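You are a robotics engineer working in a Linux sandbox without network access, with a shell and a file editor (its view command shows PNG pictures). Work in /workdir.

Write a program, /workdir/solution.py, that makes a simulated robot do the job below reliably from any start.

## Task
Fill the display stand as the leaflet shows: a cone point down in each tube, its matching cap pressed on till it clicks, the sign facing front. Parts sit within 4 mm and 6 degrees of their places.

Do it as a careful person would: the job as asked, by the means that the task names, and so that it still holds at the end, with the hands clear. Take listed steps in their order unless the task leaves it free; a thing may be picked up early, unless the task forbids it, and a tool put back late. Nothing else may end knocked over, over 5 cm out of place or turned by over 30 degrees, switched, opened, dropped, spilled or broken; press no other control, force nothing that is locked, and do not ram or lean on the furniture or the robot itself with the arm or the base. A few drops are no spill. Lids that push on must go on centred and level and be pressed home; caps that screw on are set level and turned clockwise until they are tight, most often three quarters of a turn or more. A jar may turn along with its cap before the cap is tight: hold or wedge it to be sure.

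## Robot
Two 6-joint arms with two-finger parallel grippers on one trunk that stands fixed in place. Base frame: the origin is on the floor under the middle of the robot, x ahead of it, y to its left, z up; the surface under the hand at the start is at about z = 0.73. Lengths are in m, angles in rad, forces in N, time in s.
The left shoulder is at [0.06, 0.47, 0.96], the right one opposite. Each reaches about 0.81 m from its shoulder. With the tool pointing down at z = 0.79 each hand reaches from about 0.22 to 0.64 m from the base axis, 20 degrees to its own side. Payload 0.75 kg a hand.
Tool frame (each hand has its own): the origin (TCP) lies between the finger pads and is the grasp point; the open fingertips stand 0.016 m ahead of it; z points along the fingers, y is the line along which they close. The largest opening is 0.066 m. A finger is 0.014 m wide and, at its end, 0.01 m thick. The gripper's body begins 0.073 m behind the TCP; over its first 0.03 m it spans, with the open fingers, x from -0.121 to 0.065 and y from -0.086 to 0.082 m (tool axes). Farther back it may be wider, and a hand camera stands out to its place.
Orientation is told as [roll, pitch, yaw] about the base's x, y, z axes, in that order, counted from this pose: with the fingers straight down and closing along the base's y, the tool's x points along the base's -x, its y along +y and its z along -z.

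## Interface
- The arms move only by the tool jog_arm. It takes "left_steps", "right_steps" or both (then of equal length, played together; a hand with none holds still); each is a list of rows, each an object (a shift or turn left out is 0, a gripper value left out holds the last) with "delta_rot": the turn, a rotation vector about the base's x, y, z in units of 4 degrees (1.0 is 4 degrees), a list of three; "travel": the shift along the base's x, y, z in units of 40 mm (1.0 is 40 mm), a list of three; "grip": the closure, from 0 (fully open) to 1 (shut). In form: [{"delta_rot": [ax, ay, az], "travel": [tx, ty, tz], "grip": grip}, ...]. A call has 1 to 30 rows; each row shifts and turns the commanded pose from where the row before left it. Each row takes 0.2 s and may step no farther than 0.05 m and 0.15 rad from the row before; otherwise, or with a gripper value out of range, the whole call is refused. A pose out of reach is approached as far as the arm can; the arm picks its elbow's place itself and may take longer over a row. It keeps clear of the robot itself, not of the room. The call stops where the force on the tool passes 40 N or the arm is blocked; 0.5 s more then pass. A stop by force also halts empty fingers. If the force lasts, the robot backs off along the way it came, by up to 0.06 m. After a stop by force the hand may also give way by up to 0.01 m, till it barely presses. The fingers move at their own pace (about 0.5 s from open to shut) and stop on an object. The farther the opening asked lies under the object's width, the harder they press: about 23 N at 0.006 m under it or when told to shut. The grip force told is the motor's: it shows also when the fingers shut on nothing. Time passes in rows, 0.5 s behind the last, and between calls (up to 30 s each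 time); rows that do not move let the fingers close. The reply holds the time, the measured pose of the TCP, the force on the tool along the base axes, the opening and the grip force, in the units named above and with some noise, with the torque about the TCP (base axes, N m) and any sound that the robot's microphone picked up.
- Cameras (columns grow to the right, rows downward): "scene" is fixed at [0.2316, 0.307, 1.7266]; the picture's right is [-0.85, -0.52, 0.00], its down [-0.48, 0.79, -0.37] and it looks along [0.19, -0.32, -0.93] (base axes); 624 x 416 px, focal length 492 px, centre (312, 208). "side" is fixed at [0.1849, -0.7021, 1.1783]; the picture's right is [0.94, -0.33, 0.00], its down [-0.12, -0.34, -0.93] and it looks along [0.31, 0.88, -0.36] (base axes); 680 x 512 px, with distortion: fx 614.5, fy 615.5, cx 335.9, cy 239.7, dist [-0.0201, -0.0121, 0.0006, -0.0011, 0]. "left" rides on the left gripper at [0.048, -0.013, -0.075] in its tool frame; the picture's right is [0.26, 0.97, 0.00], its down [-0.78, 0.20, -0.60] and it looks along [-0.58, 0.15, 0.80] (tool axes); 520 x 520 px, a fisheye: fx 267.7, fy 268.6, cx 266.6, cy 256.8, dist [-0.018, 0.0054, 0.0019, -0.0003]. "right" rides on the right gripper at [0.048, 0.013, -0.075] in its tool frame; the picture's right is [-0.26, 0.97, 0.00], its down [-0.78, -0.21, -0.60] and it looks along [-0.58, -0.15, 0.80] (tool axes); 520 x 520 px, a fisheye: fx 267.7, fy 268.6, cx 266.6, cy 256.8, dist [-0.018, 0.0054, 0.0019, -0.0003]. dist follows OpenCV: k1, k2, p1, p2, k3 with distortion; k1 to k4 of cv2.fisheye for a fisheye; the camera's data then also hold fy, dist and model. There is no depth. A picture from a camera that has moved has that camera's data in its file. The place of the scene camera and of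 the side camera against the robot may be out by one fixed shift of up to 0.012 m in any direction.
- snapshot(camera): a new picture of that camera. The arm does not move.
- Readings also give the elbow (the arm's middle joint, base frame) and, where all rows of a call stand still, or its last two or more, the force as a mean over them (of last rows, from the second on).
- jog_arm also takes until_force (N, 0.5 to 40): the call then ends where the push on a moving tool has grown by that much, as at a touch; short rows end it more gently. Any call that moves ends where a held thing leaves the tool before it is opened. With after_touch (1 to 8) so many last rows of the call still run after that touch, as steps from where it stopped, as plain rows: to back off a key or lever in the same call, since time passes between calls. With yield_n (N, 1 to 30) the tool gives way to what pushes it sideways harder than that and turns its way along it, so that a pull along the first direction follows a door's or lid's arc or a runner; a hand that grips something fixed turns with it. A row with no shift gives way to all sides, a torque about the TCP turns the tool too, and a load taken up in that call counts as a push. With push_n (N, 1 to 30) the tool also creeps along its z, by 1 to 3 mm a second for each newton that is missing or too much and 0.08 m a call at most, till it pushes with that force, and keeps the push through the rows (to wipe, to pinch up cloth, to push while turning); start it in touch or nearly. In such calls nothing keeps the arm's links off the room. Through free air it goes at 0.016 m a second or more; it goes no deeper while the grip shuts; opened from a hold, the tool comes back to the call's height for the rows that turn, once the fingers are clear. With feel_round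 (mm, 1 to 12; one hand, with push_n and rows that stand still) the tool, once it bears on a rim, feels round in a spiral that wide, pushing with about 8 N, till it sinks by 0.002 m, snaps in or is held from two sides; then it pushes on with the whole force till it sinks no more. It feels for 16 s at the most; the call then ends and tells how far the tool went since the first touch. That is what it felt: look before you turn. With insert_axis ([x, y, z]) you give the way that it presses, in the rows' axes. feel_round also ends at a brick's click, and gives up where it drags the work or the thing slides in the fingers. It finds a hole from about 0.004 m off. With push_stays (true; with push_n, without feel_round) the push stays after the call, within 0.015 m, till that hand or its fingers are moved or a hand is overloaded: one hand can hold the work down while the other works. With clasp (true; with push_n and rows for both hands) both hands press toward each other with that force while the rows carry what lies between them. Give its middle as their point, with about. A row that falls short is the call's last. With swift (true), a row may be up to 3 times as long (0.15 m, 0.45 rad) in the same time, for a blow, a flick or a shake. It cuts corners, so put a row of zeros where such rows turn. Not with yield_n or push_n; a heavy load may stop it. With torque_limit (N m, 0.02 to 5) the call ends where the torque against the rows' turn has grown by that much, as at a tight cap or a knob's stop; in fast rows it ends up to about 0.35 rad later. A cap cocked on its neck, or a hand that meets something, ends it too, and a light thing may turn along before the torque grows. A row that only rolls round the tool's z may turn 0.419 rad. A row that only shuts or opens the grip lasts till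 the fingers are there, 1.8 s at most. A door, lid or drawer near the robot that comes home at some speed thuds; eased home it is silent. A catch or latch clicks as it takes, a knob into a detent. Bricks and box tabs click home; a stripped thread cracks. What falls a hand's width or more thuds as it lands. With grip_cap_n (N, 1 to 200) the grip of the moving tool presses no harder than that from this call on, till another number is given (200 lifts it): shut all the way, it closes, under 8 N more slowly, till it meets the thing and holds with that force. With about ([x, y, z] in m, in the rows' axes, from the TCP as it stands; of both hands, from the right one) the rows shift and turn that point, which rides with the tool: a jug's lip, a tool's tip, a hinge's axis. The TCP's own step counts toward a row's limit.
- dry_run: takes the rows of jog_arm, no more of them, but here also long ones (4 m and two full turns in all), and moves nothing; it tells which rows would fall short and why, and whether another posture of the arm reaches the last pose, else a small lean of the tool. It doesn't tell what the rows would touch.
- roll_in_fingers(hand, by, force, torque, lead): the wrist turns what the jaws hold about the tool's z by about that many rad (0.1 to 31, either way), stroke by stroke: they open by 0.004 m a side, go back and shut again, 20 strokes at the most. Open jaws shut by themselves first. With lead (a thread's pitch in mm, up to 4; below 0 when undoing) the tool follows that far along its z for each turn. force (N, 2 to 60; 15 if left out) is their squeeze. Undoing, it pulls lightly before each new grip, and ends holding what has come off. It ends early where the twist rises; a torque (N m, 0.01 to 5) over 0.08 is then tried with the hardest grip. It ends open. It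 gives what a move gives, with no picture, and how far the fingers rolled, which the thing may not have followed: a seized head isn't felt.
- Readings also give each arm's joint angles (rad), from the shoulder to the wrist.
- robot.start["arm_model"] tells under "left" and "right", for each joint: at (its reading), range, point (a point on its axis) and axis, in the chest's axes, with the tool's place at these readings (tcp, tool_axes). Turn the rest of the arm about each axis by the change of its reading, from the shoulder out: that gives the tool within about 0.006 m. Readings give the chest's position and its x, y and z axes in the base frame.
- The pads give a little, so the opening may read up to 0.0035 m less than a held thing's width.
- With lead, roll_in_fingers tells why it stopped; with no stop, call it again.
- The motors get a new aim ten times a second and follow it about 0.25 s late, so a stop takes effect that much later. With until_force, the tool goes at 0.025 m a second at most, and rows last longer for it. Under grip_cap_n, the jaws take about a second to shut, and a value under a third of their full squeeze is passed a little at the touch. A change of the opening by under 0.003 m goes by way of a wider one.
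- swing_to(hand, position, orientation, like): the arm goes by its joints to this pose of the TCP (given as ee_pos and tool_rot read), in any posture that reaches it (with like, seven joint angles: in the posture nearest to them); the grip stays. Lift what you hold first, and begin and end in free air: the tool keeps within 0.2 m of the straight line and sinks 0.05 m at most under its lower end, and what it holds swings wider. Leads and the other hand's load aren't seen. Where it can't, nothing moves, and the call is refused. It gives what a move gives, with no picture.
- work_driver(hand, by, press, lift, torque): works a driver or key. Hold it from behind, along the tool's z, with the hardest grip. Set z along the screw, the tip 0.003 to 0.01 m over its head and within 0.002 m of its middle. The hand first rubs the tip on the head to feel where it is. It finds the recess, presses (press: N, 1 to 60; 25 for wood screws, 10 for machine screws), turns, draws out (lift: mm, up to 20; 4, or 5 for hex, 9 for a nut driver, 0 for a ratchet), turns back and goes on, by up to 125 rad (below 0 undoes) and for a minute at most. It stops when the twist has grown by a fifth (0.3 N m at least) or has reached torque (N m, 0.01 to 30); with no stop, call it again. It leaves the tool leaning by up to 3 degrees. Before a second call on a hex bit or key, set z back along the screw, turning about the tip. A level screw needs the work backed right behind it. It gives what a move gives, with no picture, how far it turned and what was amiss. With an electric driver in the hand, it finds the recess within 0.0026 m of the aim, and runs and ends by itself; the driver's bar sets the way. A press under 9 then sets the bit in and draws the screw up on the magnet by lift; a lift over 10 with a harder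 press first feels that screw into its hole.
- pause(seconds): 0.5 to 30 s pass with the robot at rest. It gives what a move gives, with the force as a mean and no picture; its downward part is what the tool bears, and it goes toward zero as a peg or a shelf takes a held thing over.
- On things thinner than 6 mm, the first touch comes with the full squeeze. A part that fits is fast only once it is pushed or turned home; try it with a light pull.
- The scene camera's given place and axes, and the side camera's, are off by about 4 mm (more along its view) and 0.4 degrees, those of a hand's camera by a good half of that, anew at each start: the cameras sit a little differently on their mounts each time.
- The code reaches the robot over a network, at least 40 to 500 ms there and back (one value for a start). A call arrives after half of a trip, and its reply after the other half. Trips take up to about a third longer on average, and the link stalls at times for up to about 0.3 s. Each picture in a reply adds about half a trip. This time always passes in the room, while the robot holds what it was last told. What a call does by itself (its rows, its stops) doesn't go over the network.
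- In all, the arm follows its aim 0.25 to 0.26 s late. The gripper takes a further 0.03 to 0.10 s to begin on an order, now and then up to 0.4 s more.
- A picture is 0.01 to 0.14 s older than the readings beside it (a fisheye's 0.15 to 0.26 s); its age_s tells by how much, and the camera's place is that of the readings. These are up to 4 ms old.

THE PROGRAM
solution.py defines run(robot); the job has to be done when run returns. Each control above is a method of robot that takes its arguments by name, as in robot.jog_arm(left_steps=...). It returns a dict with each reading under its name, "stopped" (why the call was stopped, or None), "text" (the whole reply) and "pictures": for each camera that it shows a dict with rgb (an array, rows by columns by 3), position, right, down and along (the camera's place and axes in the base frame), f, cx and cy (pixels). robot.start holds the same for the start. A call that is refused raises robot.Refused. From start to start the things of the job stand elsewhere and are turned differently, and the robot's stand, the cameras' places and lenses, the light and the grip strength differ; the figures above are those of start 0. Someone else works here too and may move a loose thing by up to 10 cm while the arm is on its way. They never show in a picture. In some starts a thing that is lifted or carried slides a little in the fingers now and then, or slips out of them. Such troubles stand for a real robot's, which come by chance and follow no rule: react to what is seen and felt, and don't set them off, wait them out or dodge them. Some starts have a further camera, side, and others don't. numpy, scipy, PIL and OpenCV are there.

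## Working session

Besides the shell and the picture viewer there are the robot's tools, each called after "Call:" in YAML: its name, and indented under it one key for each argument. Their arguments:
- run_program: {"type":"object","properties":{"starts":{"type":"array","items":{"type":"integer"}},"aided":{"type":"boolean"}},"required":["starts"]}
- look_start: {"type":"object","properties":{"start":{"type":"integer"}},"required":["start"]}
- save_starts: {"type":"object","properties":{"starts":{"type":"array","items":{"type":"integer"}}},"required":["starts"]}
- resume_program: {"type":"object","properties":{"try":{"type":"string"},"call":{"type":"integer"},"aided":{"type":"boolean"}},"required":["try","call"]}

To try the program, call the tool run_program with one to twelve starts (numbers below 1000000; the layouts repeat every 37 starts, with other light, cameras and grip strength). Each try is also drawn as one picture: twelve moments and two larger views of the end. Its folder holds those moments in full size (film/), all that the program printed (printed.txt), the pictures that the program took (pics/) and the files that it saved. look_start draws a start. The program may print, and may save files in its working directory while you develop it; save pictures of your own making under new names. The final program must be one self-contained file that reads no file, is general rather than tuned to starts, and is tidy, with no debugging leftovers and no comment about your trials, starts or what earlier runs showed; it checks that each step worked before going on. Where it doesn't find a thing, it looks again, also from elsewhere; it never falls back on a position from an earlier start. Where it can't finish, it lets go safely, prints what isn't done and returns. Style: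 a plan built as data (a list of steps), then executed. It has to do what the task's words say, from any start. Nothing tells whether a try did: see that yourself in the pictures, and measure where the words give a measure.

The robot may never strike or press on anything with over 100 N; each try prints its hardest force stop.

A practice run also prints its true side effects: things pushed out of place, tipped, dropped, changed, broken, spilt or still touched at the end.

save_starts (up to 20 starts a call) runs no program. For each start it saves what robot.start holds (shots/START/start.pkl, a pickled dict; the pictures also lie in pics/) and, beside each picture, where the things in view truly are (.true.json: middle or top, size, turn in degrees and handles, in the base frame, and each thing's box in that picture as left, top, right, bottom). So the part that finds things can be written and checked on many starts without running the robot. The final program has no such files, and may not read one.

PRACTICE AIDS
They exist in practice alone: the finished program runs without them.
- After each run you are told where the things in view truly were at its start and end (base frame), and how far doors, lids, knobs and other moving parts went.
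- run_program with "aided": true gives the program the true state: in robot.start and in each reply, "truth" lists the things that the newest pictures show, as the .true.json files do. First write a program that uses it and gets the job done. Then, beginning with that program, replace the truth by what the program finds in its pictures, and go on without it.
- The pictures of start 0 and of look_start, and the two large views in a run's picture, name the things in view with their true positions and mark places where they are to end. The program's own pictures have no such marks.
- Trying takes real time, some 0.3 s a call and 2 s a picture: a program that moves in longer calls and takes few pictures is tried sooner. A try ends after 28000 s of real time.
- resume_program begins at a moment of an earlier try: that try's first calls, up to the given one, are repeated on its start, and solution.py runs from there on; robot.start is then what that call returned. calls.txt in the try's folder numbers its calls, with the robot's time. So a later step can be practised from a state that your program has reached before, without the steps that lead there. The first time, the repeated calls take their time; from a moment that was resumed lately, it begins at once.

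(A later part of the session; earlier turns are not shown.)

```bash
cd /workdir; cat src/e_world.py src/f_find.py
```

```text
from d_shapes import *  # DEV

# ------------------------------------------------------ what is known of the room
#
# One Gaussian state holds the errors of both arms' readings and of every body's place.
# Each outline that is fitted to a picture narrows it.


class Body:
    """A thing whose pose is told in its parent's axes (None: the room's). It has no place till it is put."""

    def __init__(self, world, name, shape, colour=None):
        self.world, self.name, self.shape, self.colour = world, name, shape, colour
        self.slot = world.allot(np.ones(6))
        self.parent = self.local = self.pivot = None
        self.last_seen, self.not_at = None, []
        world.things.append(self)

    def put(self, parent, local, doubt, pivot=(0, 0, 0)):
        """Give the body a place, in doubt by shifts along its own axes and turns about the pivot."""
        self.parent, self.local, self.pivot = parent, local, np.array(pivot, float)
        self.world.reset(self.slot, np.maximum(doubt, 1e-5))

    def lose(self):
        if self.known:
            self.last_seen = self.pose()
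        self.parent = self.local = None

    @property
    def known(self):
        return self.local is not None and (not isinstance(self.parent, Body) or self.parent.known)

    def local_pose(self, x=None):
        error = (self.world.x if x is None else x)[self.slot]
        R = rot(error[3:])
        return self.local @ pose(R, error[:3] + self.pivot - R @ self.pivot)

    def pose(self, x=None):
        return self.local_pose(x) if self.parent is None else self.parent.pose(x) @ self.local_pose(x)

    def slots(self):
        return self.slot if self.parent is None else np.r_[self.slot, self.parent.slots()]

    @property
    def foot(self):
        return self.pose()[:3, 3]

    @property
    def top(self):
        return apply(self.pose(), self.shape.height * UP)


class Hand:
    """Where a tool and its camera truly are, given the joints' readings."""

    def __init__(self, world, side):
        self.world, self.side = world, side
        self.offsets = world.allot([0.012, 0.015, 0.015, 0.05, 0.05, 0.05])
        self.sag = world.allot([0.002] * 4)
        self.base = world.allot([0.002, 0.002, 0.003, 0.008, 0.008, 0.001])
        self.mount = world.allot([0.002] * 3 + [0.003] * 3)
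        self.stray_doubt = np.array([0.0006] * 3 + [0.002] * 3)
        self.stray = world.allot(self.stray_doubt)
        self.q, self.torques, self.opening, self.seen_at = np.zeros(6), np.zeros(6), FULL_OPENING, np.eye(4)

    def read(self, q):
        self.q, self.torques = q, weight_torques(self.side, q)

    def pose(self, x=None, q=None):
        x = self.world.x if x is None else x
        q, torques = (self.q, self.torques) if q is None else (q, weight_torques(self.side, q))
        q = q + x[self.offsets]
        q[1:5] += x[self.sag] * torques[1:5]
        T = shifted(forward(self.side, q), -SHOULDER[self.side])
        T = shifted(pose(rot(x[self.base][3:]), x[self.base][:3]) @ T, SHOULDER[self.side])
        return nudged(T, x[self.stray])

    def slots(self):
        return np.r_[self.offsets, self.sag, self.base, self.stray]

    def balls(self):
        """The centres and radii of balls that roughly cover the arm."""
        places = chain(self.side, self.q)[1]
        links = np.concatenate([np.linspace(places[1], places[2], 9), np.linspace(places[2], places[4], 9)])
        return np.r_[links, apply(self.pose(), HAND_BALLS[:, :3])], np.r_[[0.045] * 18, HAND_BALLS[:, 3]]

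    def lens(self, x=None):
        return nudged(CAMERA_MOUNT[self.side], (self.world.x if x is None else x)[self.mount])

    def joints_for(self, T, near=None):
        """The readings at which the tool truly has this pose; None where it is out of reach."""
        q = inverse(self.side, T, near)
        for _ in range(3):
            if q is not None:
                q = inverse(self.side, T @ inv(self.pose(q=q)) @ forward(self.side, q), near)
        return q

    def wander(self):
        """What the model leaves unexplained holds only near the pose at which it was seen."""
        T = forward(self.side, self.q)
        way = gap(self.seen_at, T)
        kept = 0.97 * np.exp(-np.linalg.norm(way[:3]) / 0.15 - np.linalg.norm(way[3:]) / 0.8)
        self.world.fade(self.stray, kept, self.stray_doubt)
        self.seen_at = T


class View:
    """A picture from a camera that is fixed in the room, whose place is in doubt by the state's slot."""

    is_fixed = True

    def __init__(self, world, picture, slot):
        self.world, self.picture, self.slot = world, picture, slot
        self.mask = np.zeros((picture.height, picture.width), np.uint8)
        self.mask_arms(world.hands.values())

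    def camera(self, x=None):
        return nudged(self.picture.T, (self.world.x if x is None else x)[self.slot])

    def slots(self):
        return self.slot

    def mask_arms(self, hands):
        back = inv(self.camera())
        for hand in hands:
            centres, radii = hand.balls()
            centres = apply(back, centres)
            for centre, radius, px in zip(centres, radii, self.picture.pixels(centres)):
                if centre[2] > 0.02:
                    size = self.picture.focal[0] * radius / np.linalg.norm(centre)
                    cv2.circle(self.mask, (int(px[0]), int(px[1])), int(size) + 2, 1, -1)

    def clear(self, P):
        """Which points of the room are in the picture and not behind the robot."""
        px = self.picture.project(self.camera(), P)
        return in_frame(self.picture, px) & (read_at(self.mask, px) == 0)

    @cached_property
    def tones(self):
        """The logarithms of the picture's colours, counted from the grey of the table."""
        tones = np.log(cv2.GaussianBlur(self.picture.rgb.astype(np.float32), (0, 0), 0.6) + 4)
        table = lattice((0.22, -0.4), (0.7, 0.5), TABLE, 0.01)
        table = table[self.clear(table)]
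        if len(table) < 50:
            return tones - np.median(tones)
        found = read_at(tones, self.picture.project(self.camera(), table))
        light = found.mean(1)
        return tones - np.median(found[light >= np.percentile(light, 40)], 0)

    def tones_at(self, P):
        return read_at(self.tones, self.picture.project(self.camera(), P))


class HandView(View):
    """A picture from a hand's camera."""

    is_fixed = False

    def __init__(self, hand, picture):
        self.world, self.hand, self.picture = hand.world, hand, picture
        self.mask = np.zeros((picture.height, picture.width), np.uint8)
        for hull in hand_hulls(hand.opening)[:4]:
            between = np.linspace(0, 1, 5)[:, None, None, None]
            cloud = (hull[:, None] * between + hull[None] * (1 - between)).reshape(-1, 3)
            cv2.fillConvexPoly(self.mask, cv2.convexHull(picture.project(hand.lens(), cloud).astype(np.int32)), 1)
        self.mask[465:] = 1
        self.mask = cv2.dilate(self.mask, np.ones((5, 5)))
        self.mask_arms(other for other in self.world.hands.values() if other is not hand)

    def camera(self, x=None):
        return self.hand.pose(x) @ self.hand.lens(x)

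    def slots(self):
        return np.r_[self.hand.slots(), self.hand.mount]


@dataclass
class Sighting:
    """A fitted outline in the camera's axes, its points in the body's own, and the state that would follow from it."""
    x: np.ndarray
    P: np.ndarray
    hits: np.ndarray
    outline: np.ndarray
    points: np.ndarray
    surprise: float

    @property
    def share(self):
        return float(self.hits.mean()) if len(self.hits) else 0.0

    @property
    def score(self):
        return len(self.hits) * (self.share - 0.6)

    def stressing(self, chosen):
        """The share of the outline that was found, with some chosen samples counting for half."""
        return (self.share + self.hits[chosen].mean()) / 2 if chosen.sum() > 3 and len(self.hits) else self.share

    @property
    def foot_share(self):
        return self.stressing(self.points[:, 2] < 0.002)

    @property
    def contour_share(self):
        points, along = self.outline[:, 0], self.outline[:, 1]
        sides = unit(np.cross(points, along)) @ points.T
        return self.stressing(np.all(sides > -2e-4, 1) | np.all(sides < 2e-4, 1))


class World:
    def __init__(self):
        self.x, self.P = np.zeros(0), np.zeros((0, 0))
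        self.things = []
        self.hands = {side: Hand(self, side) for side in SIDE}

    @property
    def bodies(self):
        return [body for body in self.things if body.known]

    def allot(self, doubt):
        slot = len(self.x) + np.arange(len(doubt))
        self.x, self.P = np.pad(self.x, (0, len(doubt))), np.pad(self.P, (0, len(doubt)))
        self.reset(slot, doubt)
        return slot

    def fade(self, slot, kept, doubt):
        self.x[slot] *= kept
        self.P[slot] *= kept
        self.P[:, slot] *= kept
        self.P[slot, slot] += (1 - kept ** 2) * np.square(doubt)

    def reset(self, slot, doubt):
        self.fade(slot, 0.0, doubt)

    def loosen(self, slot, doubt):
        self.P[slot, slot] += np.square(doubt)

    def accept(self, sighting):
        self.x, self.P = sighting.x, sighting.P

    def hidden(self, eye, P, but=()):
        """Which points lie behind a body."""
        out = np.zeros(P.shape[:-1], bool)
        for body in self.bodies:
            if body not in but:
                back = inv(body.pose())
                out |= body.shape.hides(apply(back, eye), apply(back, P))
        return out

    def linearise(self, relation, slots):
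        """The covariance of a pose that depends on the state, and the state's best answer to a change in it."""
        slots, T = np.unique(slots), relation(self.x)
        H = np.zeros((6, len(self.x)))
        for k in slots:
            x = self.x.copy()
            x[k] += 1e-6
            moved_T = relation(x)
            turn = moved_T[:3, :3] @ T[:3, :3].T
            H[:, k] = np.r_[moved_T[:3, 3] - T[:3, 3], turn[2, 1], turn[0, 2], turn[1, 0]] / 1e-6
        cov = H @ self.P @ H.T + 1e-11 * np.eye(6)
        return cov, np.linalg.solve(cov, H @ self.P).T

    def pin(self, view, body, doubt):
        """Tie a body's place on the table to where a view shows it, so that it shares the camera's error."""
        camera = view.camera()
        cov, gain = self.linearise(lambda x: camera @ inv(view.camera(x)) @ body.pose(x), np.r_[view.slots(), body.slot])
        info = np.diag(np.array([1 / doubt[0], 1 / doubt[0], 0, 0, 0, 1 / doubt[1]]) ** 2)
        self.P -= gain @ (cov - np.linalg.inv(np.linalg.inv(cov) + info)) @ gain.T

    def fit(self, picture, relation, slots, outline_at, faint, sample_noise=1.0):
        """Fit an outline, whose pose in the camera's axes is relation(state)."""
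        cov, gain = self.linearise(relation, slots)

        def select(y):
            outline = outline_at(self.x + gain @ y)
            return lambda z: moved(relation(self.x + gain @ z), outline)

        fits = [fit_outline(picture, select, y, cov, (5, 2.5), faint, sample_noise)
                for y in first_guesses(picture, select, cov, faint)]
        best = max(fits, key=lambda f: f.hits.sum() - 0.5 * f.x @ np.linalg.solve(cov, f.x))
        x, P = self.x + gain @ best.x, self.P - gain @ (cov - best.cov) @ gain.T
        surprise = float(np.sqrt(best.x @ np.linalg.solve(cov, best.x)))
        return Sighting(x, P, best.hits, best.outline, apply(inv(relation(x)), best.outline[:, 0]), surprise)

    def sight(self, view, body):
        """Fit a body's outline to a view. Cones show through the tubes, and tubes round the cones."""
        through = [b for b in self.things if {b.shape, body.shape} == {TUBE, CONE}]

        def outline_at(x):
            T, camera = body.pose(x), view.camera(x)
            outline = body.shape.outline(apply(inv(T), camera[:3, 3]))
            P = apply(view.camera() @ inv(camera) @ T, outline[:, 0])
            hidden = self.hidden(camera[:3, 3], apply(T, outline[:, 0]), but=(body, *through))
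            return outline[view.clear(P) & ~hidden]

        return self.fit(view.picture, lambda x: inv(view.camera(x)) @ body.pose(x),
                        np.r_[view.slots(), body.slots()], outline_at, body.shape.faint)

    def sight_fingers(self, view):
        hand = view.hand
        outline = finger_outline(hand.lens()[:3, 3], hand.opening)
        return self.fit(view.picture, lambda x: inv(hand.lens(x)), hand.mount, lambda x: outline, 0.1, 0.7)


def first_guesses(picture, select, cov, faint, count=3):
    """Where the doubt spans many pixels, search it on a grid and return the likeliest starts for a fit."""
    place = select(np.zeros(6))
    outline = place(np.zeros(6))
    if len(outline) < 4:
        return [np.zeros(6)]
    thin = slice(None, None, 1 + len(outline) // 120)
    px = picture.pixels(outline[thin, 0])
    normal = unit(picture.pixels(outline[thin, 0] + 1e-4 * outline[thin, 1]) - px)[:, ::-1] * [1, -1]
    root = np.linalg.cholesky(cov)
    J = np.stack([(picture.pixels(place(1e-3 * c)[thin, 0]) - px) / 1e-3 for c in root.T], -1)
    _, spans, ways = np.linalg.svd(np.einsum("ni,nik->nk", normal, J) / np.sqrt(len(px)), full_matrices=False)
    wide = int(min(np.sum(spans > 1.2), 3))
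    if wide == 0:
        return [np.zeros(6)]
    step = max(1.5, (np.prod(7 * spans[:wide]) / 20000) ** (1 / wide))
    axes = [np.arange(-int(3.5 * s / step), int(3.5 * s / step) + 1) * step / s for s in spans[:wide]]
    grid = np.stack(np.meshgrid(*axes, indexing="ij"), -1)
    soft = cv2.GaussianBlur(np.log(picture.rgb.astype(np.float32) + 25), (0, 0), 0.6 * step + 0.4)
    at = px + np.einsum("nik,...k->...ni", J @ ways[:wide].T, grid)
    across = step * normal
    contrast = np.square(read_at(soft, at + across) - read_at(soft, at - across)).mean(-1) / (4 * faint) ** 2
    score = 0.4 * (contrast / (1 + contrast)).sum(-1) - 0.5 * np.square(grid).sum(-1)
    peaks = np.argwhere(score == ndimage.maximum_filter(score, 3))
    peaks = peaks[np.argsort(-score[tuple(peaks.T)])[:count]]
    return [root @ ways[:wide].T @ grid[tuple(k)] for k in peaks]
from e_world import *  # DEV

# ----------------------------------------------------------- finding things
#
# A picture is redrawn as seen from straight above, once for each level at which a shape has marks.
# The marks (edges and patches of colour) are then tried at every place and turn.

CELL = 0.0025
WORK_AREA = np.array([(0.16, -0.5), (0.9, 0.56)])
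HUES = {"green": 2.41, "brown": 0.47, "yellow": 0.98, "pink": -0.52}
GREYS = {"slate": (-0.55, 0.35), "paper": (0.25, 0.55), "white": (0.3, 1.5)}
COLOURS = ("brown", "white", "pink")
PINCHED = np.array([0.001, 0.0003, 0.001, 0.01, 0.03, 0])
SLID = np.array([0.003, 0.0003, 0.006, 0.01, 0.05, 0])


def likeness(tones, colour):
    """How well tones match a named colour, from 0 to 1."""
    red, green, blue = np.moveaxis(tones, -1, 0)
    a, b = red - (green + blue) / 2, 0.866 * (green - blue)
    light = (red + green + blue) / 3
    if colour == "dark":
        return np.clip(-light / 0.5, 0, 1)
    grey = 1 / (1 + (a * a + b * b) / 0.14 ** 2)
    if colour in HUES:
        return (1 - grey) * np.exp(-np.square(wrap(np.arctan2(b, a) - HUES[colour]) / 0.45))
    level, spread = GREYS[colour]
    return grey * np.exp(-np.square((light - level) / spread))


def colour_at(view, P):
    """The name of the colour that most of these points show, or None."""
    P = P[view.clear(P)]
    if len(P) == 0:
        return None
    tones = view.tones_at(P)
    votes = {colour: np.median(likeness(tones, colour)) for colour in COLOURS}
    best = max(votes, key=votes.get)
    return best if votes[best] > 0.35 else None


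def print_share(view, sign, side):
    """The share of one of the sign's faces that is darker than what lies round it."""
    x, z = np.meshgrid(np.arange(-0.038, 0.0385, 0.0005), np.arange(0.012, 0.0385, 0.0005))
    P = apply(sign.pose(), np.dstack([x, np.full_like(x, side * 0.0015), z]))
    light = view.tones_at(P).mean(-1)
    return float(np.mean((cv2.morphologyEx(light, cv2.MORPH_CLOSE, np.ones((15, 15))) - light > 0.1) & view.clear(P)))


class Charts:
    """What a view shows over an area of the table, level by level, apart from the bodies that are known."""

    def __init__(self, view, area):
        self.view, self.charts = view, {}
        self.grid = np.stack(np.meshgrid(*(np.arange(a, b, CELL) for a, b in area.T), indexing="ij"), -1)
        self.taken = view.mask.copy()
        for body in view.world.bodies:
            P = apply(inv(view.camera()) @ body.pose(), body.shape.skin)
            if P[:, 2].min() > 0:
                cv2.fillConvexPoly(self.taken, cv2.convexHull(view.picture.pixels(P).astype(np.int32)), 1)

    def chart(self, level, feature):
        """The match with a colour's name, or with an edge's direction in twelfths of a half turn."""
        if level not in self.charts:
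            P = np.dstack([self.grid, np.full(self.grid.shape[:2], TABLE + level)])
            px = self.view.picture.project(self.view.camera(), P).astype(np.float32)
            tones = read_at(self.view.tones, px)
            slopes = [cv2.Sobel(tones, -1, *order, scale=0.125) for order in ((0, 1), (1, 0))]
            clear = in_frame(self.view.picture, px) & (read_at(self.taken, px) == 0)
            self.charts[level] = {"tones": tones, "slopes": slopes, "clear": clear}
        known = self.charts[level]
        if feature not in known:
            known[feature] = np.where(known["clear"], self.match(known, feature), 0.2).astype(np.float32)
        return known[feature]

    @staticmethod
    def match(known, feature):
        if feature == "white":
            light = known["tones"].mean(-1)
            above = light - cv2.morphologyEx(light, cv2.MORPH_OPEN, np.ones((15, 15)))
            return likeness(known["tones"], feature) * np.clip(above / 0.08, 0, 1)
        if isinstance(feature, str):
            return likeness(known["tones"], feature)
        c, s = np.float32([np.cos(feature * np.pi / 12), np.sin(feature * np.pi / 12)])
        dx, dy = known["slopes"]
        across, along = np.square(c * dy - s * dx).mean(-1), np.square(c * dx + s * dy).mean(-1)
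        return across / (across + 2 * along + 0.03 ** 2)


def search(view, edges, patches, turns, area=WORK_AREA, count=3):
    """The best (score, pose) for marks that stand on the table within an area."""
    points = np.concatenate([edges[:, 0]] + [P for _, P in patches])
    pad = int(np.linalg.norm(points[:, :2], axis=1).max() / CELL) + 2
    charts = Charts(view, area + pad * CELL * np.array([[-1], [1]]))
    rows, columns = np.array(charts.grid.shape[:2]) - 2 * pad

    def mean(P, features):
        total = np.zeros((rows, columns), np.float32)
        for (x, y, z), feature in zip(P, features):
            i, j = pad + round(x / CELL), pad + round(y / CELL)
            total += charts.chart(round(z / 0.004) * 0.004, feature)[i:i + rows, j:j + columns]
        return total / len(P)

    edges = edges[::1 + len(edges) // 100]
    best, best_turn = np.zeros((2, rows, columns), np.float32)
    for turn in turns:
        T = flat_pose(0, 0, turn, 0)
        turned = moved(T, edges)
        directions = np.round(np.arctan2(turned[:, 1, 1], turned[:, 1, 0]) * 12 / np.pi).astype(int) % 12
        score = mean(turned[:, 0], directions.tolist())
        for colour, P in patches:
            score *= np.sqrt(mean(apply(T, P), [colour] * len(P)))
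        best_turn[score > best] = turn
        best = np.maximum(best, score)
    peaks = np.argwhere((best == ndimage.maximum_filter(best, 7)) & (best > 0.1))
    peaks = peaks[np.argsort(-best[tuple(peaks.T)])[:count]]
    return [(float(best[i, j]), flat_pose(*charts.grid[i + pad, j + pad], best_turn[i, j], TABLE)) for i, j in peaks]


def marks(body):
    """The edges, patches and turns by which a body that stands on the table is sought."""
    shape = body.shape
    if shape is CAP:
        top = CAP.height * UP
        return ring(top, CAP.r_top, n=24), [(body.colour, ring(top, 0.006, n=8)[:, 0])] * 2, [0.0]
    return shape.top_edges, shape.patches, np.arange(0, 2 * np.pi / shape.symmetry, np.pi / 36)


def around(point, radius):
    return np.clip(point[:2] + [[-radius], [radius]], *WORK_AREA)


def find(view, body, area=WORK_AREA):
    """Seek a lost body in a view and put it where its outline fits best; of like turns, in the one nearest to its last."""
    world, round_, last_seen = view.world, body.shape is CAP, body.last_seen
    yaw = 0.0 if last_seen is None else yaw_of(last_seen)

    def attempt(T):
        turn = 0.0 if round_ else yaw + wrap(body.shape.symmetry * (yaw_of(T) - yaw)) / body.shape.symmetry
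        body.put(None, flat_pose(*T[:2, 3], turn, TABLE), [0.05, 0.05, 0, 0, 0, 0 if round_ else 0.3])
        world.pin(view, body, (0.004, 0.05))
        return world.sight(view, body)

    rated = []
    for score, T in search(view, *marks(body), area):
        if view.is_fixed and any(np.linalg.norm(T[:2, 3] - spot[:2]) < 0.02 for spot in body.not_at):
            continue
        state = world.x.copy(), world.P.copy()
        sighting = attempt(T)
        rated.append((score * sighting.contour_share * (len(sighting.hits) >= 15 and sighting.contour_share > 0.7), T))
        trace("find", name=body.name, score=score, share=sighting.contour_share, n=len(sighting.hits), T=T)  # DEV
        world.x, world.P = state
    body.lose()
    body.last_seen = last_seen
    rating, T = max(rated, key=lambda r: r[0], default=(0, None))
    if rating > (0.45 if round_ else 0.24):
        world.accept(attempt(T))
    return body.known


def hold(hand, part, local, doubt):
    part.put(hand, local, doubt, pivot=apply(inv(local), PINCH))


def track(view, part):
    """Measure how a held part lies in the fingers, where it may have slid or swung since it was last seen."""
    world, hand, was = view.world, part.parent, part.local_pose()
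    state, kept = (world.x, world.P), (part.local, part.pivot)
    best = world.sight(view, part)
    trace("sight", name=part.name, sighting=best, slot=part.slot)  # DEV
    bar = best.score + 3
    for swing in (0, 0.1, -0.1, 0.25, -0.25, 0.4, -0.4, 0.6, -0.6, 0.8, -0.8, 1.05, -1.05):
        if best.foot_share > (0.92 if abs(swing) < 0.2 else 0.75) and swing:
            break
        world.x, world.P = (array.copy() for array in state)
        R = rot([0, swing, 0])
        hold(hand, part, pose(R, PINCH - R @ PINCH) @ was, SLID)
        hold(hand, part, part.local_pose(world.sight(view, part).x), PINCHED)
        sighting = world.sight(view, part)
        score = sighting.score - 10 * abs(swing)
        if score > bar and sighting.foot_share > 0.65:
            best, kept, bar = sighting, (part.local, part.pivot), score
            trace("sight", name=f"SLID {(gap(was, part.local_pose(best.x)) * 1000).round()} " + part.name, sighting=best, slot=part.slot)  # DEV
    (world.x, world.P), (part.local, part.pivot) = state, kept
    if best.foot_share > 0.55:
        world.accept(best)
    return best.foot_share > 0.55
```

```bash
cd /workdir; cat src/g_arm.py src/h_plan.py
```

```text
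from f_find import *  # DEV

# ------------------------------------------------------------------ moving
#
# A joint stays put till its aim leaves a band of friction, and then trails the aim by the band's edge.
# The aims are given with that lag added; the lag is learnt from where the joints come to rest.

RESTING_LAG = np.array([0.0, -0.024, -0.006, 0.0, 0.0, 0.0])
COMMAND_DOUBT = np.array([0.003, 0.003, 0.005, 0.006, 0.01, 0.006])
STIFFNESS = np.array([100.0, 250.0, 225.0, 15.0, 37.0, 10.0])
ROW_SHIFT, ROW_TURN = 0.048, 0.145
FAST, SLOW, CREEP = 0.03, 0.008, 0.003


def extent(way):
    """The length of a shift and turn, the turn counted at the end of a lever."""
    return max(np.linalg.norm(way[:3]), 0.2 * np.linalg.norm(way[3:]), 1e-6)


def eased(length, step):
    """The shares of a way after each row, slowing toward its end."""
    shares, left = [], length
    while left > 0:
        left = left - min(step, left / 2) if left > min(step, CREEP) else 0.0
        shares.append(1 - left / length)
    return np.array(shares)


class Trouble(Exception):
    """A step did not go as planned."""


class Arm:
    def __init__(self, robot, world, side):
        self.robot, self.world, self.side, self.hand = robot, world, side, world.hands[side]
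        self.heard = []
        self.take(robot.start)
        self.command = forward(side, self.hand.q + RESTING_LAG)
        self.way = np.zeros(6)
        self.trim = np.zeros(12)
        self.trim_cov = np.diag(np.r_[COMMAND_DOUBT, [0.002] * 6, [0.001] * 6] ** 2)

    def take(self, reply):
        """Keep the readings of a reply."""
        side = self.side
        angles = joints_from_reading(side, reply[side + "_joint angles"])
        R = Rotation.from_euler("xyz", reply[side + "_tool_rot"]).as_matrix() @ TOOL_DOWN
        self.read_pose(pose(R, reply[side + "_ee_pos"]), angles)
        self.hand.opening = reply[side + "_grip_width"]
        self.squeeze = reply[side + "_gripper_force"]  # DEV
        self.heard += [str(reply["heard"])] if reply.get("heard") else []
        self.reply = reply

    def read_pose(self, T, near):
        q = inverse(self.side, T, near)
        self.hand.read(q if q is not None and np.abs(q - near).max() < 0.05 else near)

    def look(self):
        picture = Picture(self.robot.snapshot(camera=self.side)["pictures"][self.side])
        self.read_pose(picture.T @ inv(CAMERA_MOUNT[self.side]), self.hand.q)
        self.hand.wander()
        trace("look", arm=self, picture=picture)  # DEV
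        return HandView(self.hand, picture)

    def lag(self, q, way):
        torque = weight_torques(self.side, q)
        middle = [0, -0.0076 - 0.0024 * torque[1], -0.006, -0.01 * torque[3], -0.005 * torque[4], 0]
        half = [0.0026, 0.0102 + 0.0012 * torque[1], 0.005, 0.003, 0.004, 0.004]
        return middle + self.trim[:6] + way * (half + self.trim[6:])

    def learn(self, distance):
        """Narrow the commanded pose and the lags from where the joints have come to rest."""
        q = self.hand.q
        aims = inverse(self.side, self.command, q)
        if aims is None:
            return
        self.trim_cov[6:12, 6:12] += np.eye(6) * 0.001 ** 2 * min(distance / 0.1, 2.0)
        H = np.hstack([-np.linalg.pinv(jacobian(self.side, q), 1e-2), np.eye(6), np.diag(self.way)])
        miss = aims - q - self.lag(q, self.way)
        noise = np.where(np.abs(self.way) > 0.99, [0.001, 0.0015, 0.002, 0.003, 0.003, 0.003], 0.03)
        gain = np.linalg.solve(H @ self.trim_cov @ H.T + np.diag(noise ** 2), H @ self.trim_cov).T
        change = gain @ miss
        self.trim_cov -= gain @ H @ self.trim_cov
        self.command, self.trim = nudged(self.command, change[:6]), self.trim + change[6:]

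    def play(self, commands, grip=None, **options):
        """Send commanded poses as rows."""
        rows = []
        for T in commands:
            way = gap(self.command, T)
            n = int(max(np.linalg.norm(way[:3]) / ROW_SHIFT, np.linalg.norm(way[3:]) / ROW_TURN)) + 1
            row = {"travel": (way[:3] / n / 0.04).tolist(), "delta_rot": (np.degrees(way[3:]) / n / 4).tolist()}
            rows += [row if grip is None else {**row, "grip": float(np.clip(grip, 0, 1))}] * n
            self.command = T
        for k in range(0, len(rows), 30):
            try:
                self.take(self.robot.jog_arm(**{self.side + "_steps": rows[k:k + 30]}, **options))
            except self.robot.Refused as refusal:
                self.forget_command()
                raise Trouble(f"a move was refused: {refusal}") from refusal
            trace("jog", arm=self, rows=rows[k:k + 30], options=options)  # DEV
            if self.reply["stopped"]:
                self.forget_command()
                raise Trouble("the arm was stopped: " + self.reply["stopped"])

    def forget_command(self):
        self.way = np.zeros(6)
        self.command = forward(self.side, self.hand.q + self.lag(self.hand.q, self.way))
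        self.trim_cov[:6, :6] += np.diag((3 * COMMAND_DOUBT) ** 2)

    def straight_path(self, goals, steps):
        """Joint readings, a row apart, along straight lines through true tool poses."""
        path = [self.hand.q]
        for goal, step in zip(goals, np.broadcast_to(steps, len(goals))):
            end = self.hand.joints_for(goal, path[-1])
            if end is None:
                raise Trouble("a pose is out of reach")
            start = forward(self.side, path[-1])
            way = gap(start, forward(self.side, end))
            for share in eased(extent(way), step):
                path.append(inverse(self.side, nudged(start, way * share), path[-1]))
                if path[-1] is None:
                    raise Trouble("the way leads out of reach")

    def arched_path(self, goal, arch):
        """Joint readings, a row apart, that go evenly to a true tool pose while the shoulder rises and falls."""
        start, end = self.hand.q, self.hand.joints_for(goal)
        if end is None:
            raise Trouble("a pose is out of reach")
        t = np.linspace(0, np.pi, 30)
        path = start + np.outer(1 - np.cos(t), end - start) / 2
        path[:, 1] -= arch * np.sin(t)
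        path[:, 4] = np.minimum(path[:, 4] + arch * np.sin(t) * np.cos(path[:, 3]).clip(0), JOINT_HIGH[4] - 0.05)
        poses = [forward(self.side, q) for q in path]
        along = np.cumsum([0] + [extent(gap(A, B)) for A, B in zip(poses, poses[1:])])
        marks = along[-1] * np.r_[0, eased(along[-1], FAST)]
        return np.column_stack([np.interp(marks, along, angles) for angles in path.T])

    def follow(self, path, opening=None, touching=False):
        """Take the joints along a path. With touching, the tool may be held short of its end."""
        commands = []
        for before, q in zip(path, path[1:]):
            way = np.clip(0.9 * self.way + (q - before) / 0.001, -1, 1)
            if np.abs(way - self.way).max() > 1.2:
                commands.append(forward(self.side, before + self.lag(before, way)))
            commands.append(forward(self.side, q + self.lag(q, way)))
            self.way = way
        self.play(commands, None if opening is None else 1 - opening / FULL_OPENING)
        miss = gap(forward(self.side, path[-1]), forward(self.side, self.hand.q))
        trace("move", arm=self, miss=miss, touching=touching)  # DEV
        if touching:
            return
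        if extent(miss) > 0.02:
            self.forget_command()
            raise Trouble("the arm fell short")
        self.learn(np.linalg.norm(np.diff(path, axis=0), axis=1).sum() / 2)

    def move(self, *goals, step=FAST, **how):
        """Go straight through true tool poses; step is the length of a row, one for all or one for each."""
        self.follow(self.straight_path(goals, step), **how)

    def settle(self, goal, tolerance):
        """Come to rest this near to a true tool pose, as far as friction allows."""
        for _ in range(3):
            if extent(gap(goal, self.hand.pose())) < tolerance:
                return
            self.move(goal, step=CREEP)

    def give(self, point):
        """How far a point that rides with the tool goes aside for each length that a load lifts it."""
        J = jacobian(self.side, self.hand.q)
        J = J[:3] + np.cross(J[3:].T, point - self.hand.pose()[:3, 3]).T
        way = J @ (J[2] / STIFFNESS)
        return way * [1, 1, 0] / max(way[2], np.linalg.norm(way[:2]))

    def press(self, T, point, forces):
        """Bear down on a point with these forces, a row each, aiming the joints so that the tool keeps the pose T."""
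        q = self.hand.joints_for(T, self.hand.q)
        J = jacobian(self.side, q)
        torque = J.T @ np.r_[-UP, np.cross(point - T[:3, 3], -UP)]
        self.way = np.clip(np.linalg.lstsq(J, np.r_[-UP, 0, 0, 0], rcond=1e-2)[0] / 0.5, -1, 1)
        self.play([forward(self.side, q + self.lag(q, self.way) + force * torque / STIFFNESS) for force in forces])

    def jaws(self, opening, force=None):
        options = {} if force is None else {"grip_cap_n": force}
        self.play([self.command], 1 - opening / FULL_OPENING, **options)
from g_arm import *  # DEV

# ---------------------------------------------------------------- planning

PLATFORM_EDGE, PLATFORM_TOP = 0.18, 0.857
SAFE_LOW = np.array([-2.0, -1.7, -1.05, -2.7, 0.2, -2.98])
SAFE_HIGH = np.array([2.0, 1.17, 1.48, 2.7, 2.16, 2.98])
SPARE = np.array([0.0, 0.06, 0.16, 0.1, 0.08, 0.12])
ALL_WAYS = unit([way for way in itertools.product((-1, 0, 1), repeat=3) if any(way)])
SPINS = np.radians(np.arange(-180, 180, 12))
TILTS = np.radians(np.arange(-60, 85, 5))
MEETING_POINT = np.array([0.38, 0.0, 1.02])


@dataclass(frozen=True)
class Grip:
    """How a kind of part is held: the pinch's depth under its top, the jaws' force and their openings."""
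    depth: float
    force: float
    to_take: float
    to_let_go: float


GRIPS = {TUBE: Grip(0.014, 20, 0.033, 0.033), CONE: Grip(0.010, 6, 0.028, 0.028),
         CAP: Grip(0.002, 200, 0.038, 0.038), SIGN: Grip(0.006, 200, 0.02, 0.012)}


def grasp(shape, spin, tilt, aside=0.0, lower=0.0):
    """A tool pose, in a part's axes, that pinches it."""
    R = tool_axes(spin, tilt)
    return pose(R, np.array([aside, 0, shape.height - GRIPS[shape].depth - lower]) - R @ PINCH)


def tilt_cost(tilt):
    """The camera sees a held part's foot best when the fingers tilt a little away from it."""
    return 1.5 * (tilt - 0.25) ** 2 + (1.0 if tilt < -0.01 else 0.0)


@lru_cache
def grasps(shape, spare=False):
    """(cost, grasp) pairs for a kind of part, the best first; spare ones only serve to hand it over."""
    if shape is SIGN:
        ways = [(tilt_cost(tilt) / 3, grasp(SIGN, spin, tilt, aside))
                for tilt in TILTS[6:-2] for spin in (0, np.pi) for aside in (-0.038, 0, 0.038)]
    else:
        ways = [(tilt_cost(tilt) + (shape is CAP) * 3 * tilt ** 2, grasp(shape, 0, tilt)) for tilt in TILTS]
    if spare and shape is SIGN:
        ways += [(1.0, grasp(SIGN, spin, np.pi, aside, lower=0.03)) for spin in (0, np.pi) for aside in (-0.038, 0.038)]
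    if spare and shape in (TUBE, CONE):
        ways += [(1.0, grasp(shape, 0, tilt, lower=0.05)) for tilt in np.radians(np.arange(50, 140, 10))]
    return sorted(ways, key=lambda way: way[0])


def spun(T, spin):
    return T @ flat_pose(0, 0, spin, 0)


def spins(shape, T):
    """The turns about its own axis that leave a part at T the same, with the jaws closing level."""
    return (0.0,) if shape is SIGN else SPINS if T[2, 2] > 0.9 else (0.0, np.pi)


def backed(T, distance):
    return T @ pose(None, -distance * UP)


class Hull:
    """A convex piece, grown by a padding."""

    def __init__(self, corners, padding=0.0):
        hull = ConvexHull(corners)
        self.corners, self.padding = corners[hull.vertices], padding
        self.normals = np.r_[np.unique(hull.equations[:, :3].round(2), axis=0), ALL_WAYS]
        self.reach = (self.corners @ self.normals.T).max(0) + padding
        self.wire = np.concatenate([np.linspace(corners[a], corners[b], 6) for a, b, _ in hull.simplices])

    def distance(self, P):
        near = P[np.all((P > self.corners.min(0) - 0.04) & (P < self.corners.max(0) + 0.04), 1)]
        return (near @ self.normals.T - self.reach).max(1).min(initial=0.04)


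@lru_cache
def hand_solid(opening):
    """The hand's hulls; those away from the fingertips are less well known."""
    return [Hull(corners, padding) for corners, padding in zip(hand_hulls(opening), [0, 0, 0.002, 0.002] + [0.004] * 5)]


def loaded(shape, local):
    """The hulls of a hand with a part in it."""
    return hand_solid(round(shape.width(inv(local)), 3)) + [Hull(apply(local, shape.skin))]


def wire(T, hulls):
    return apply(T, np.concatenate([hull.wire for hull in hulls]))


def lowest(T, hulls):
    return min(apply(T, hull.corners)[:, 2].min() - hull.padding for hull in hulls)


class Room:
    """The things that an arm has to keep clear of."""

    def __init__(self, world, but=(), more=np.zeros((0, 3))):
        bodies = [b for b in world.bodies if not isinstance(b.parent, Hand)]
        self.points = np.concatenate([more] + [apply(b.pose(), b.shape.skin) for b in bodies if b not in but])
        self.ceiling = max([TABLE + 0.125] + [b.top[2] for b in bodies if b.shape is not LEAFLET]) + 0.014

    def raised(self, T, hulls):
        """A tool pose lifted till the hulls can pass over everything."""
        return shifted(T, max(self.ceiling - lowest(T, hulls), 0) * UP)

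    def clearance(self, side, q, T, hulls):
        _, places, read = chain(side, q)
        P = apply(inv(T), self.points)
        P = P[np.linalg.norm(P - [0, 0, -0.07], axis=1) < 0.24]
        edges, forearm = wire(read, hulls), np.linspace(places[2], places[4], 8)
        return min(min(hull.distance(P) for hull in hulls), lowest(T, hulls) - TABLE + 0.004,
                   np.maximum(edges[:, 0] - PLATFORM_EDGE, edges[:, 2] - PLATFORM_TOP).min(),
                   np.linalg.norm(self.points[::7, None] - forearm, axis=-1).min(initial=1.0) - 0.045)

    def squeeze_cost(self, hand, T, hulls, least):
        room = self.clearance(hand.side, rough_joints(hand, T), T, hulls)
        return np.inf if room < least else 3 * max(1 - (room - least) / 0.008, 0) ** 2

    def cheapest(self, hand, poses, hulls, load, limit, margin=1.0):
        """The cost and index of the best of some tool poses, from which the hand must also be able to rise with a load."""
        costs = [posture_cost(hand, T, margin) for T in poses]
        best = limit, None
        for k in np.argsort(costs):
            if costs[k] >= best[0]:
                break
            cost = max(costs[k], posture_cost(hand, self.raised(poses[k], load), margin))
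            if cost < best[0]:
                cost += self.squeeze_cost(hand, poses[k], hulls, least=0.003 * margin)
            if cost < best[0]:
                best = cost, k
        return best if best[1] is not None else (np.inf, None)


def rough_joints(hand, T):
    if np.linalg.norm(T[:3, 3] - HAND_LENGTH * T[:3, 2] - SHOULDER[hand.side]) > 0.6:
        return None
    q = inverse(hand.side, T)
    return None if q is None else q - hand.world.x[hand.offsets]


def posture_cost(hand, T, margin=1.0):
    """Low where the wrist is untwisted and well bent and the elbow is not stretched; plans keep a margin to spare."""
    q = rough_joints(hand, T)
    if q is None or np.any(q < SAFE_LOW + margin * SPARE) or np.any(q > SAFE_HIGH - margin * SPARE):
        return np.inf
    return 0.2 * q[3] ** 2 + 0.1 * q[5] ** 2 + 6 * max(0.65 - q[4], 0) ** 2 + 5 * max(-0.55 - q[2], 0) ** 2


def plan_taking(room, hand, part, G, limit=np.inf):
    """The cost of taking a part by a grasp, and that grasp in its best spin about the part."""
    T, shape = part.pose(), part.shape
    options = [flat_pose(0, 0, spin, 0) @ G for spin in spins(shape, T)]
    cost, k = room.cheapest(hand, [T @ G for G in options], hand_solid(GRIPS[shape].to_take), loaded(shape, inv(G)), limit)
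    return cost, None if k is None else options[k]


def plan_placing(room, hand, shape, G, targets, limit=np.inf, margin=1.0):
    """The cost of the best (cost, pose) target for a part held by a grasp, with its index and the part's spin in it."""
    best = np.inf, None, None
    for index, (extra, target) in enumerate(targets):
        options = spins(shape, target)
        cost, k = room.cheapest(hand, [spun(target, spin) @ G for spin in options], hand_solid(GRIPS[shape].to_let_go),
                                loaded(shape, inv(G)), min(limit, best[0]) - extra, margin)
        if k is not None:
            best = cost + extra, index, options[k]
    return best


def plan_carry(room, part, targets, limit=np.inf):
    """The cost of the best way for one hand to bring a part to a target, and that way: [(hand, grasp)]."""
    if isinstance(part.parent, Hand):
        G = inv(part.local_pose())
        return plan_placing(room, part.parent, part.shape, G, targets, limit, margin=0.0)[0], [(part.parent, G)]
    best = np.inf, None
    for (cost, G), hand in itertools.product(grasps(part.shape), part.world.hands.values()):
        if cost >= limit:
            break
        taking, G = plan_taking(room, hand, part, G, limit - cost)
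        if G is not None:
            cost += taking + plan_placing(room, hand, part.shape, G, targets, limit - cost - taking)[0]
            if cost < limit:
                limit, best = cost, (cost, [(hand, G)])
    return best


def approach(hand, T):
    """The poses by which a hand comes to T in a hand-over; the first gives its camera a view from aside."""
    return [T @ pose(None, [0, SIDE[hand.side] * aside, -back]) for aside, back in ((0.05, 0.07), (0, 0.035), (0, 0))]


def hands_apart(shape, A, taker, B, margin):
    """Whether two hands keep clear of each other while one comes to a part by the grasp B and the other leaves A."""
    if np.linalg.norm(apply(A, PINCH) - apply(B, PINCH)) < 0.03 or A[:3, 2] @ B[:3, 2] > 0.65 - 0.05 * margin:
        return False
    hulls = hand_solid(GRIPS[shape].to_take)
    for first, second in [(A, T) for T in approach(taker, B)[::-1]] + [(backed(A, back), B) for back in (0.035, 0.07)]:
        edges = wire(inv(first) @ second, hulls)
        if any(hull.distance(edges) < 0.005 + 0.004 * margin for hull in hulls):
            return False
    return True


def plan_meeting(shape, giver, A, taker, B, margin=1.0):
    """The cost of a hand-over in the air between the arms, the part's pose in it and the taker's grasp."""
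    best = np.inf, None, None
    for spin in (0.0,) if shape is SIGN else np.arange(4) * np.pi / 2:
        G = flat_pose(0, 0, spin, 0) @ B
        if not hands_apart(shape, A, taker, G, margin):
            continue
        across = unit(A[:3, 2] - G[:3, 2]) * SIDE[giver.side]
        aside = unit(np.cross(across, [0.3, 0.5, 0.8]))
        axes, middle = np.array([aside, across, np.cross(aside, across)]), (apply(A, PINCH) + apply(G, PINCH)) / 2
        for turn in SPINS:
            R = rot([0, turn, 0]) @ axes
            T = pose(R, MEETING_POINT - R @ middle)
            cost = posture_cost(giver, T @ A, margin)
            if cost < best[0]:
                cost += posture_cost(taker, T @ G, margin) + 0.5 * (2 + T[2, :3] @ (A[:3, 2] + G[:3, 2]))
            if cost < best[0] and (posture_cost(giver, backed(T @ A, 0.07), margin)
                                   + posture_cost(taker, approach(taker, T @ G)[0], margin) < np.inf):
                best = cost, T, G
    return best


def plan_relay(room, part, targets, limit=np.inf):
    """The cost of the best way to bring a part to a target by up to three hand-overs, and its (hand, grasp) pairs."""
    shape = part.shape
    options = [(cost, hand, G) for cost, G in grasps(shape, True) for hand in part.world.hands.values()]
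    if isinstance(part.parent, Hand):
        routes = [(0.0, [(part.parent, inv(part.local_pose()))])]
    else:
        taken = [(cost, hand, *plan_taking(room, hand, part, G)) for cost, hand, G in options]
        routes = [(cost + more, [(hand, G)]) for cost, hand, more, G in taken if G is not None]
    ends = [(cost + plan_placing(room, hand, shape, G, targets)[0], hand, G)
            for cost, G in grasps(shape) for hand in part.world.hands.values()]
    ends = sorted((end for end in ends if end[0] < limit), key=lambda end: end[0])

    def handed_on(routes, takers):
        longer, routes = [], sorted(routes, key=lambda route: route[0])
        for cost, hand, G in takers:
            for so_far, route in routes:
                more, _, B = plan_meeting(shape, *route[-1], hand, G) if route[-1][0] is not hand else (np.inf, None, None)
                if B is not None:
                    longer.append((so_far + cost + more + 1, route + [(hand, B)]))
                    break
        return longer

    found = []
    for _ in range(3):
        found += handed_on(routes, ends)
        if not ends or min((cost for cost, _ in found), default=np.inf) < min((cost for cost, _ in routes), default=np.inf) + ends[0][0] + 4:
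            break
        routes = handed_on(routes, options)
    return min(found, key=lambda route: route[0], default=(np.inf, None))


def plan_view(room, hand, point, far, turn=0.0, tilt=0.0):
    """A tool pose above everything, about this far from a point, from which the camera has it in view; or None."""
    toward, hulls = point - SHOULDER[hand.side], hand_solid(FULL_OPENING)
    best = np.inf, None
    for more, off in itertools.product(np.radians(np.arange(0, 70, 7)), (0, -0.35, 0.35, -0.7, 0.7)):
        R = tool_axes(np.arctan2(toward[1], toward[0]) + turn + off, tilt + more)
        T = room.raised(pose(R, point - R @ [0, 0, far]), hulls)
        cost = more + 2 * abs(off) + posture_cost(hand, T)
        if cost < best[0]:
            cost += room.squeeze_cost(hand, T, hulls, least=0.015)
        if cost < best[0]:
            best = cost, T
    return best[1]


def plan_route(room, arm, goal, hulls):
    """A joint path to a true tool pose that keeps the hulls over everything, or as high as they are at its ends."""
    hand = arm.hand
    floor = min(room.ceiling, lowest(hand.pose(), hulls), lowest(goal, hulls)) - 0.004
    for arch in (0.0, 0.04, 0.08, 0.14, 0.22, 0.32, 0.45):
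        path = arm.arched_path(goal, arch)
        poses = [hand.pose(q=q) for q in path]
        if all(lowest(T, hulls) > floor and room.clearance(hand.side, q, T, hulls) > 0.004 for q, T in zip(path, poses)):
            return path
    raise Trouble("there is no clear way")
```

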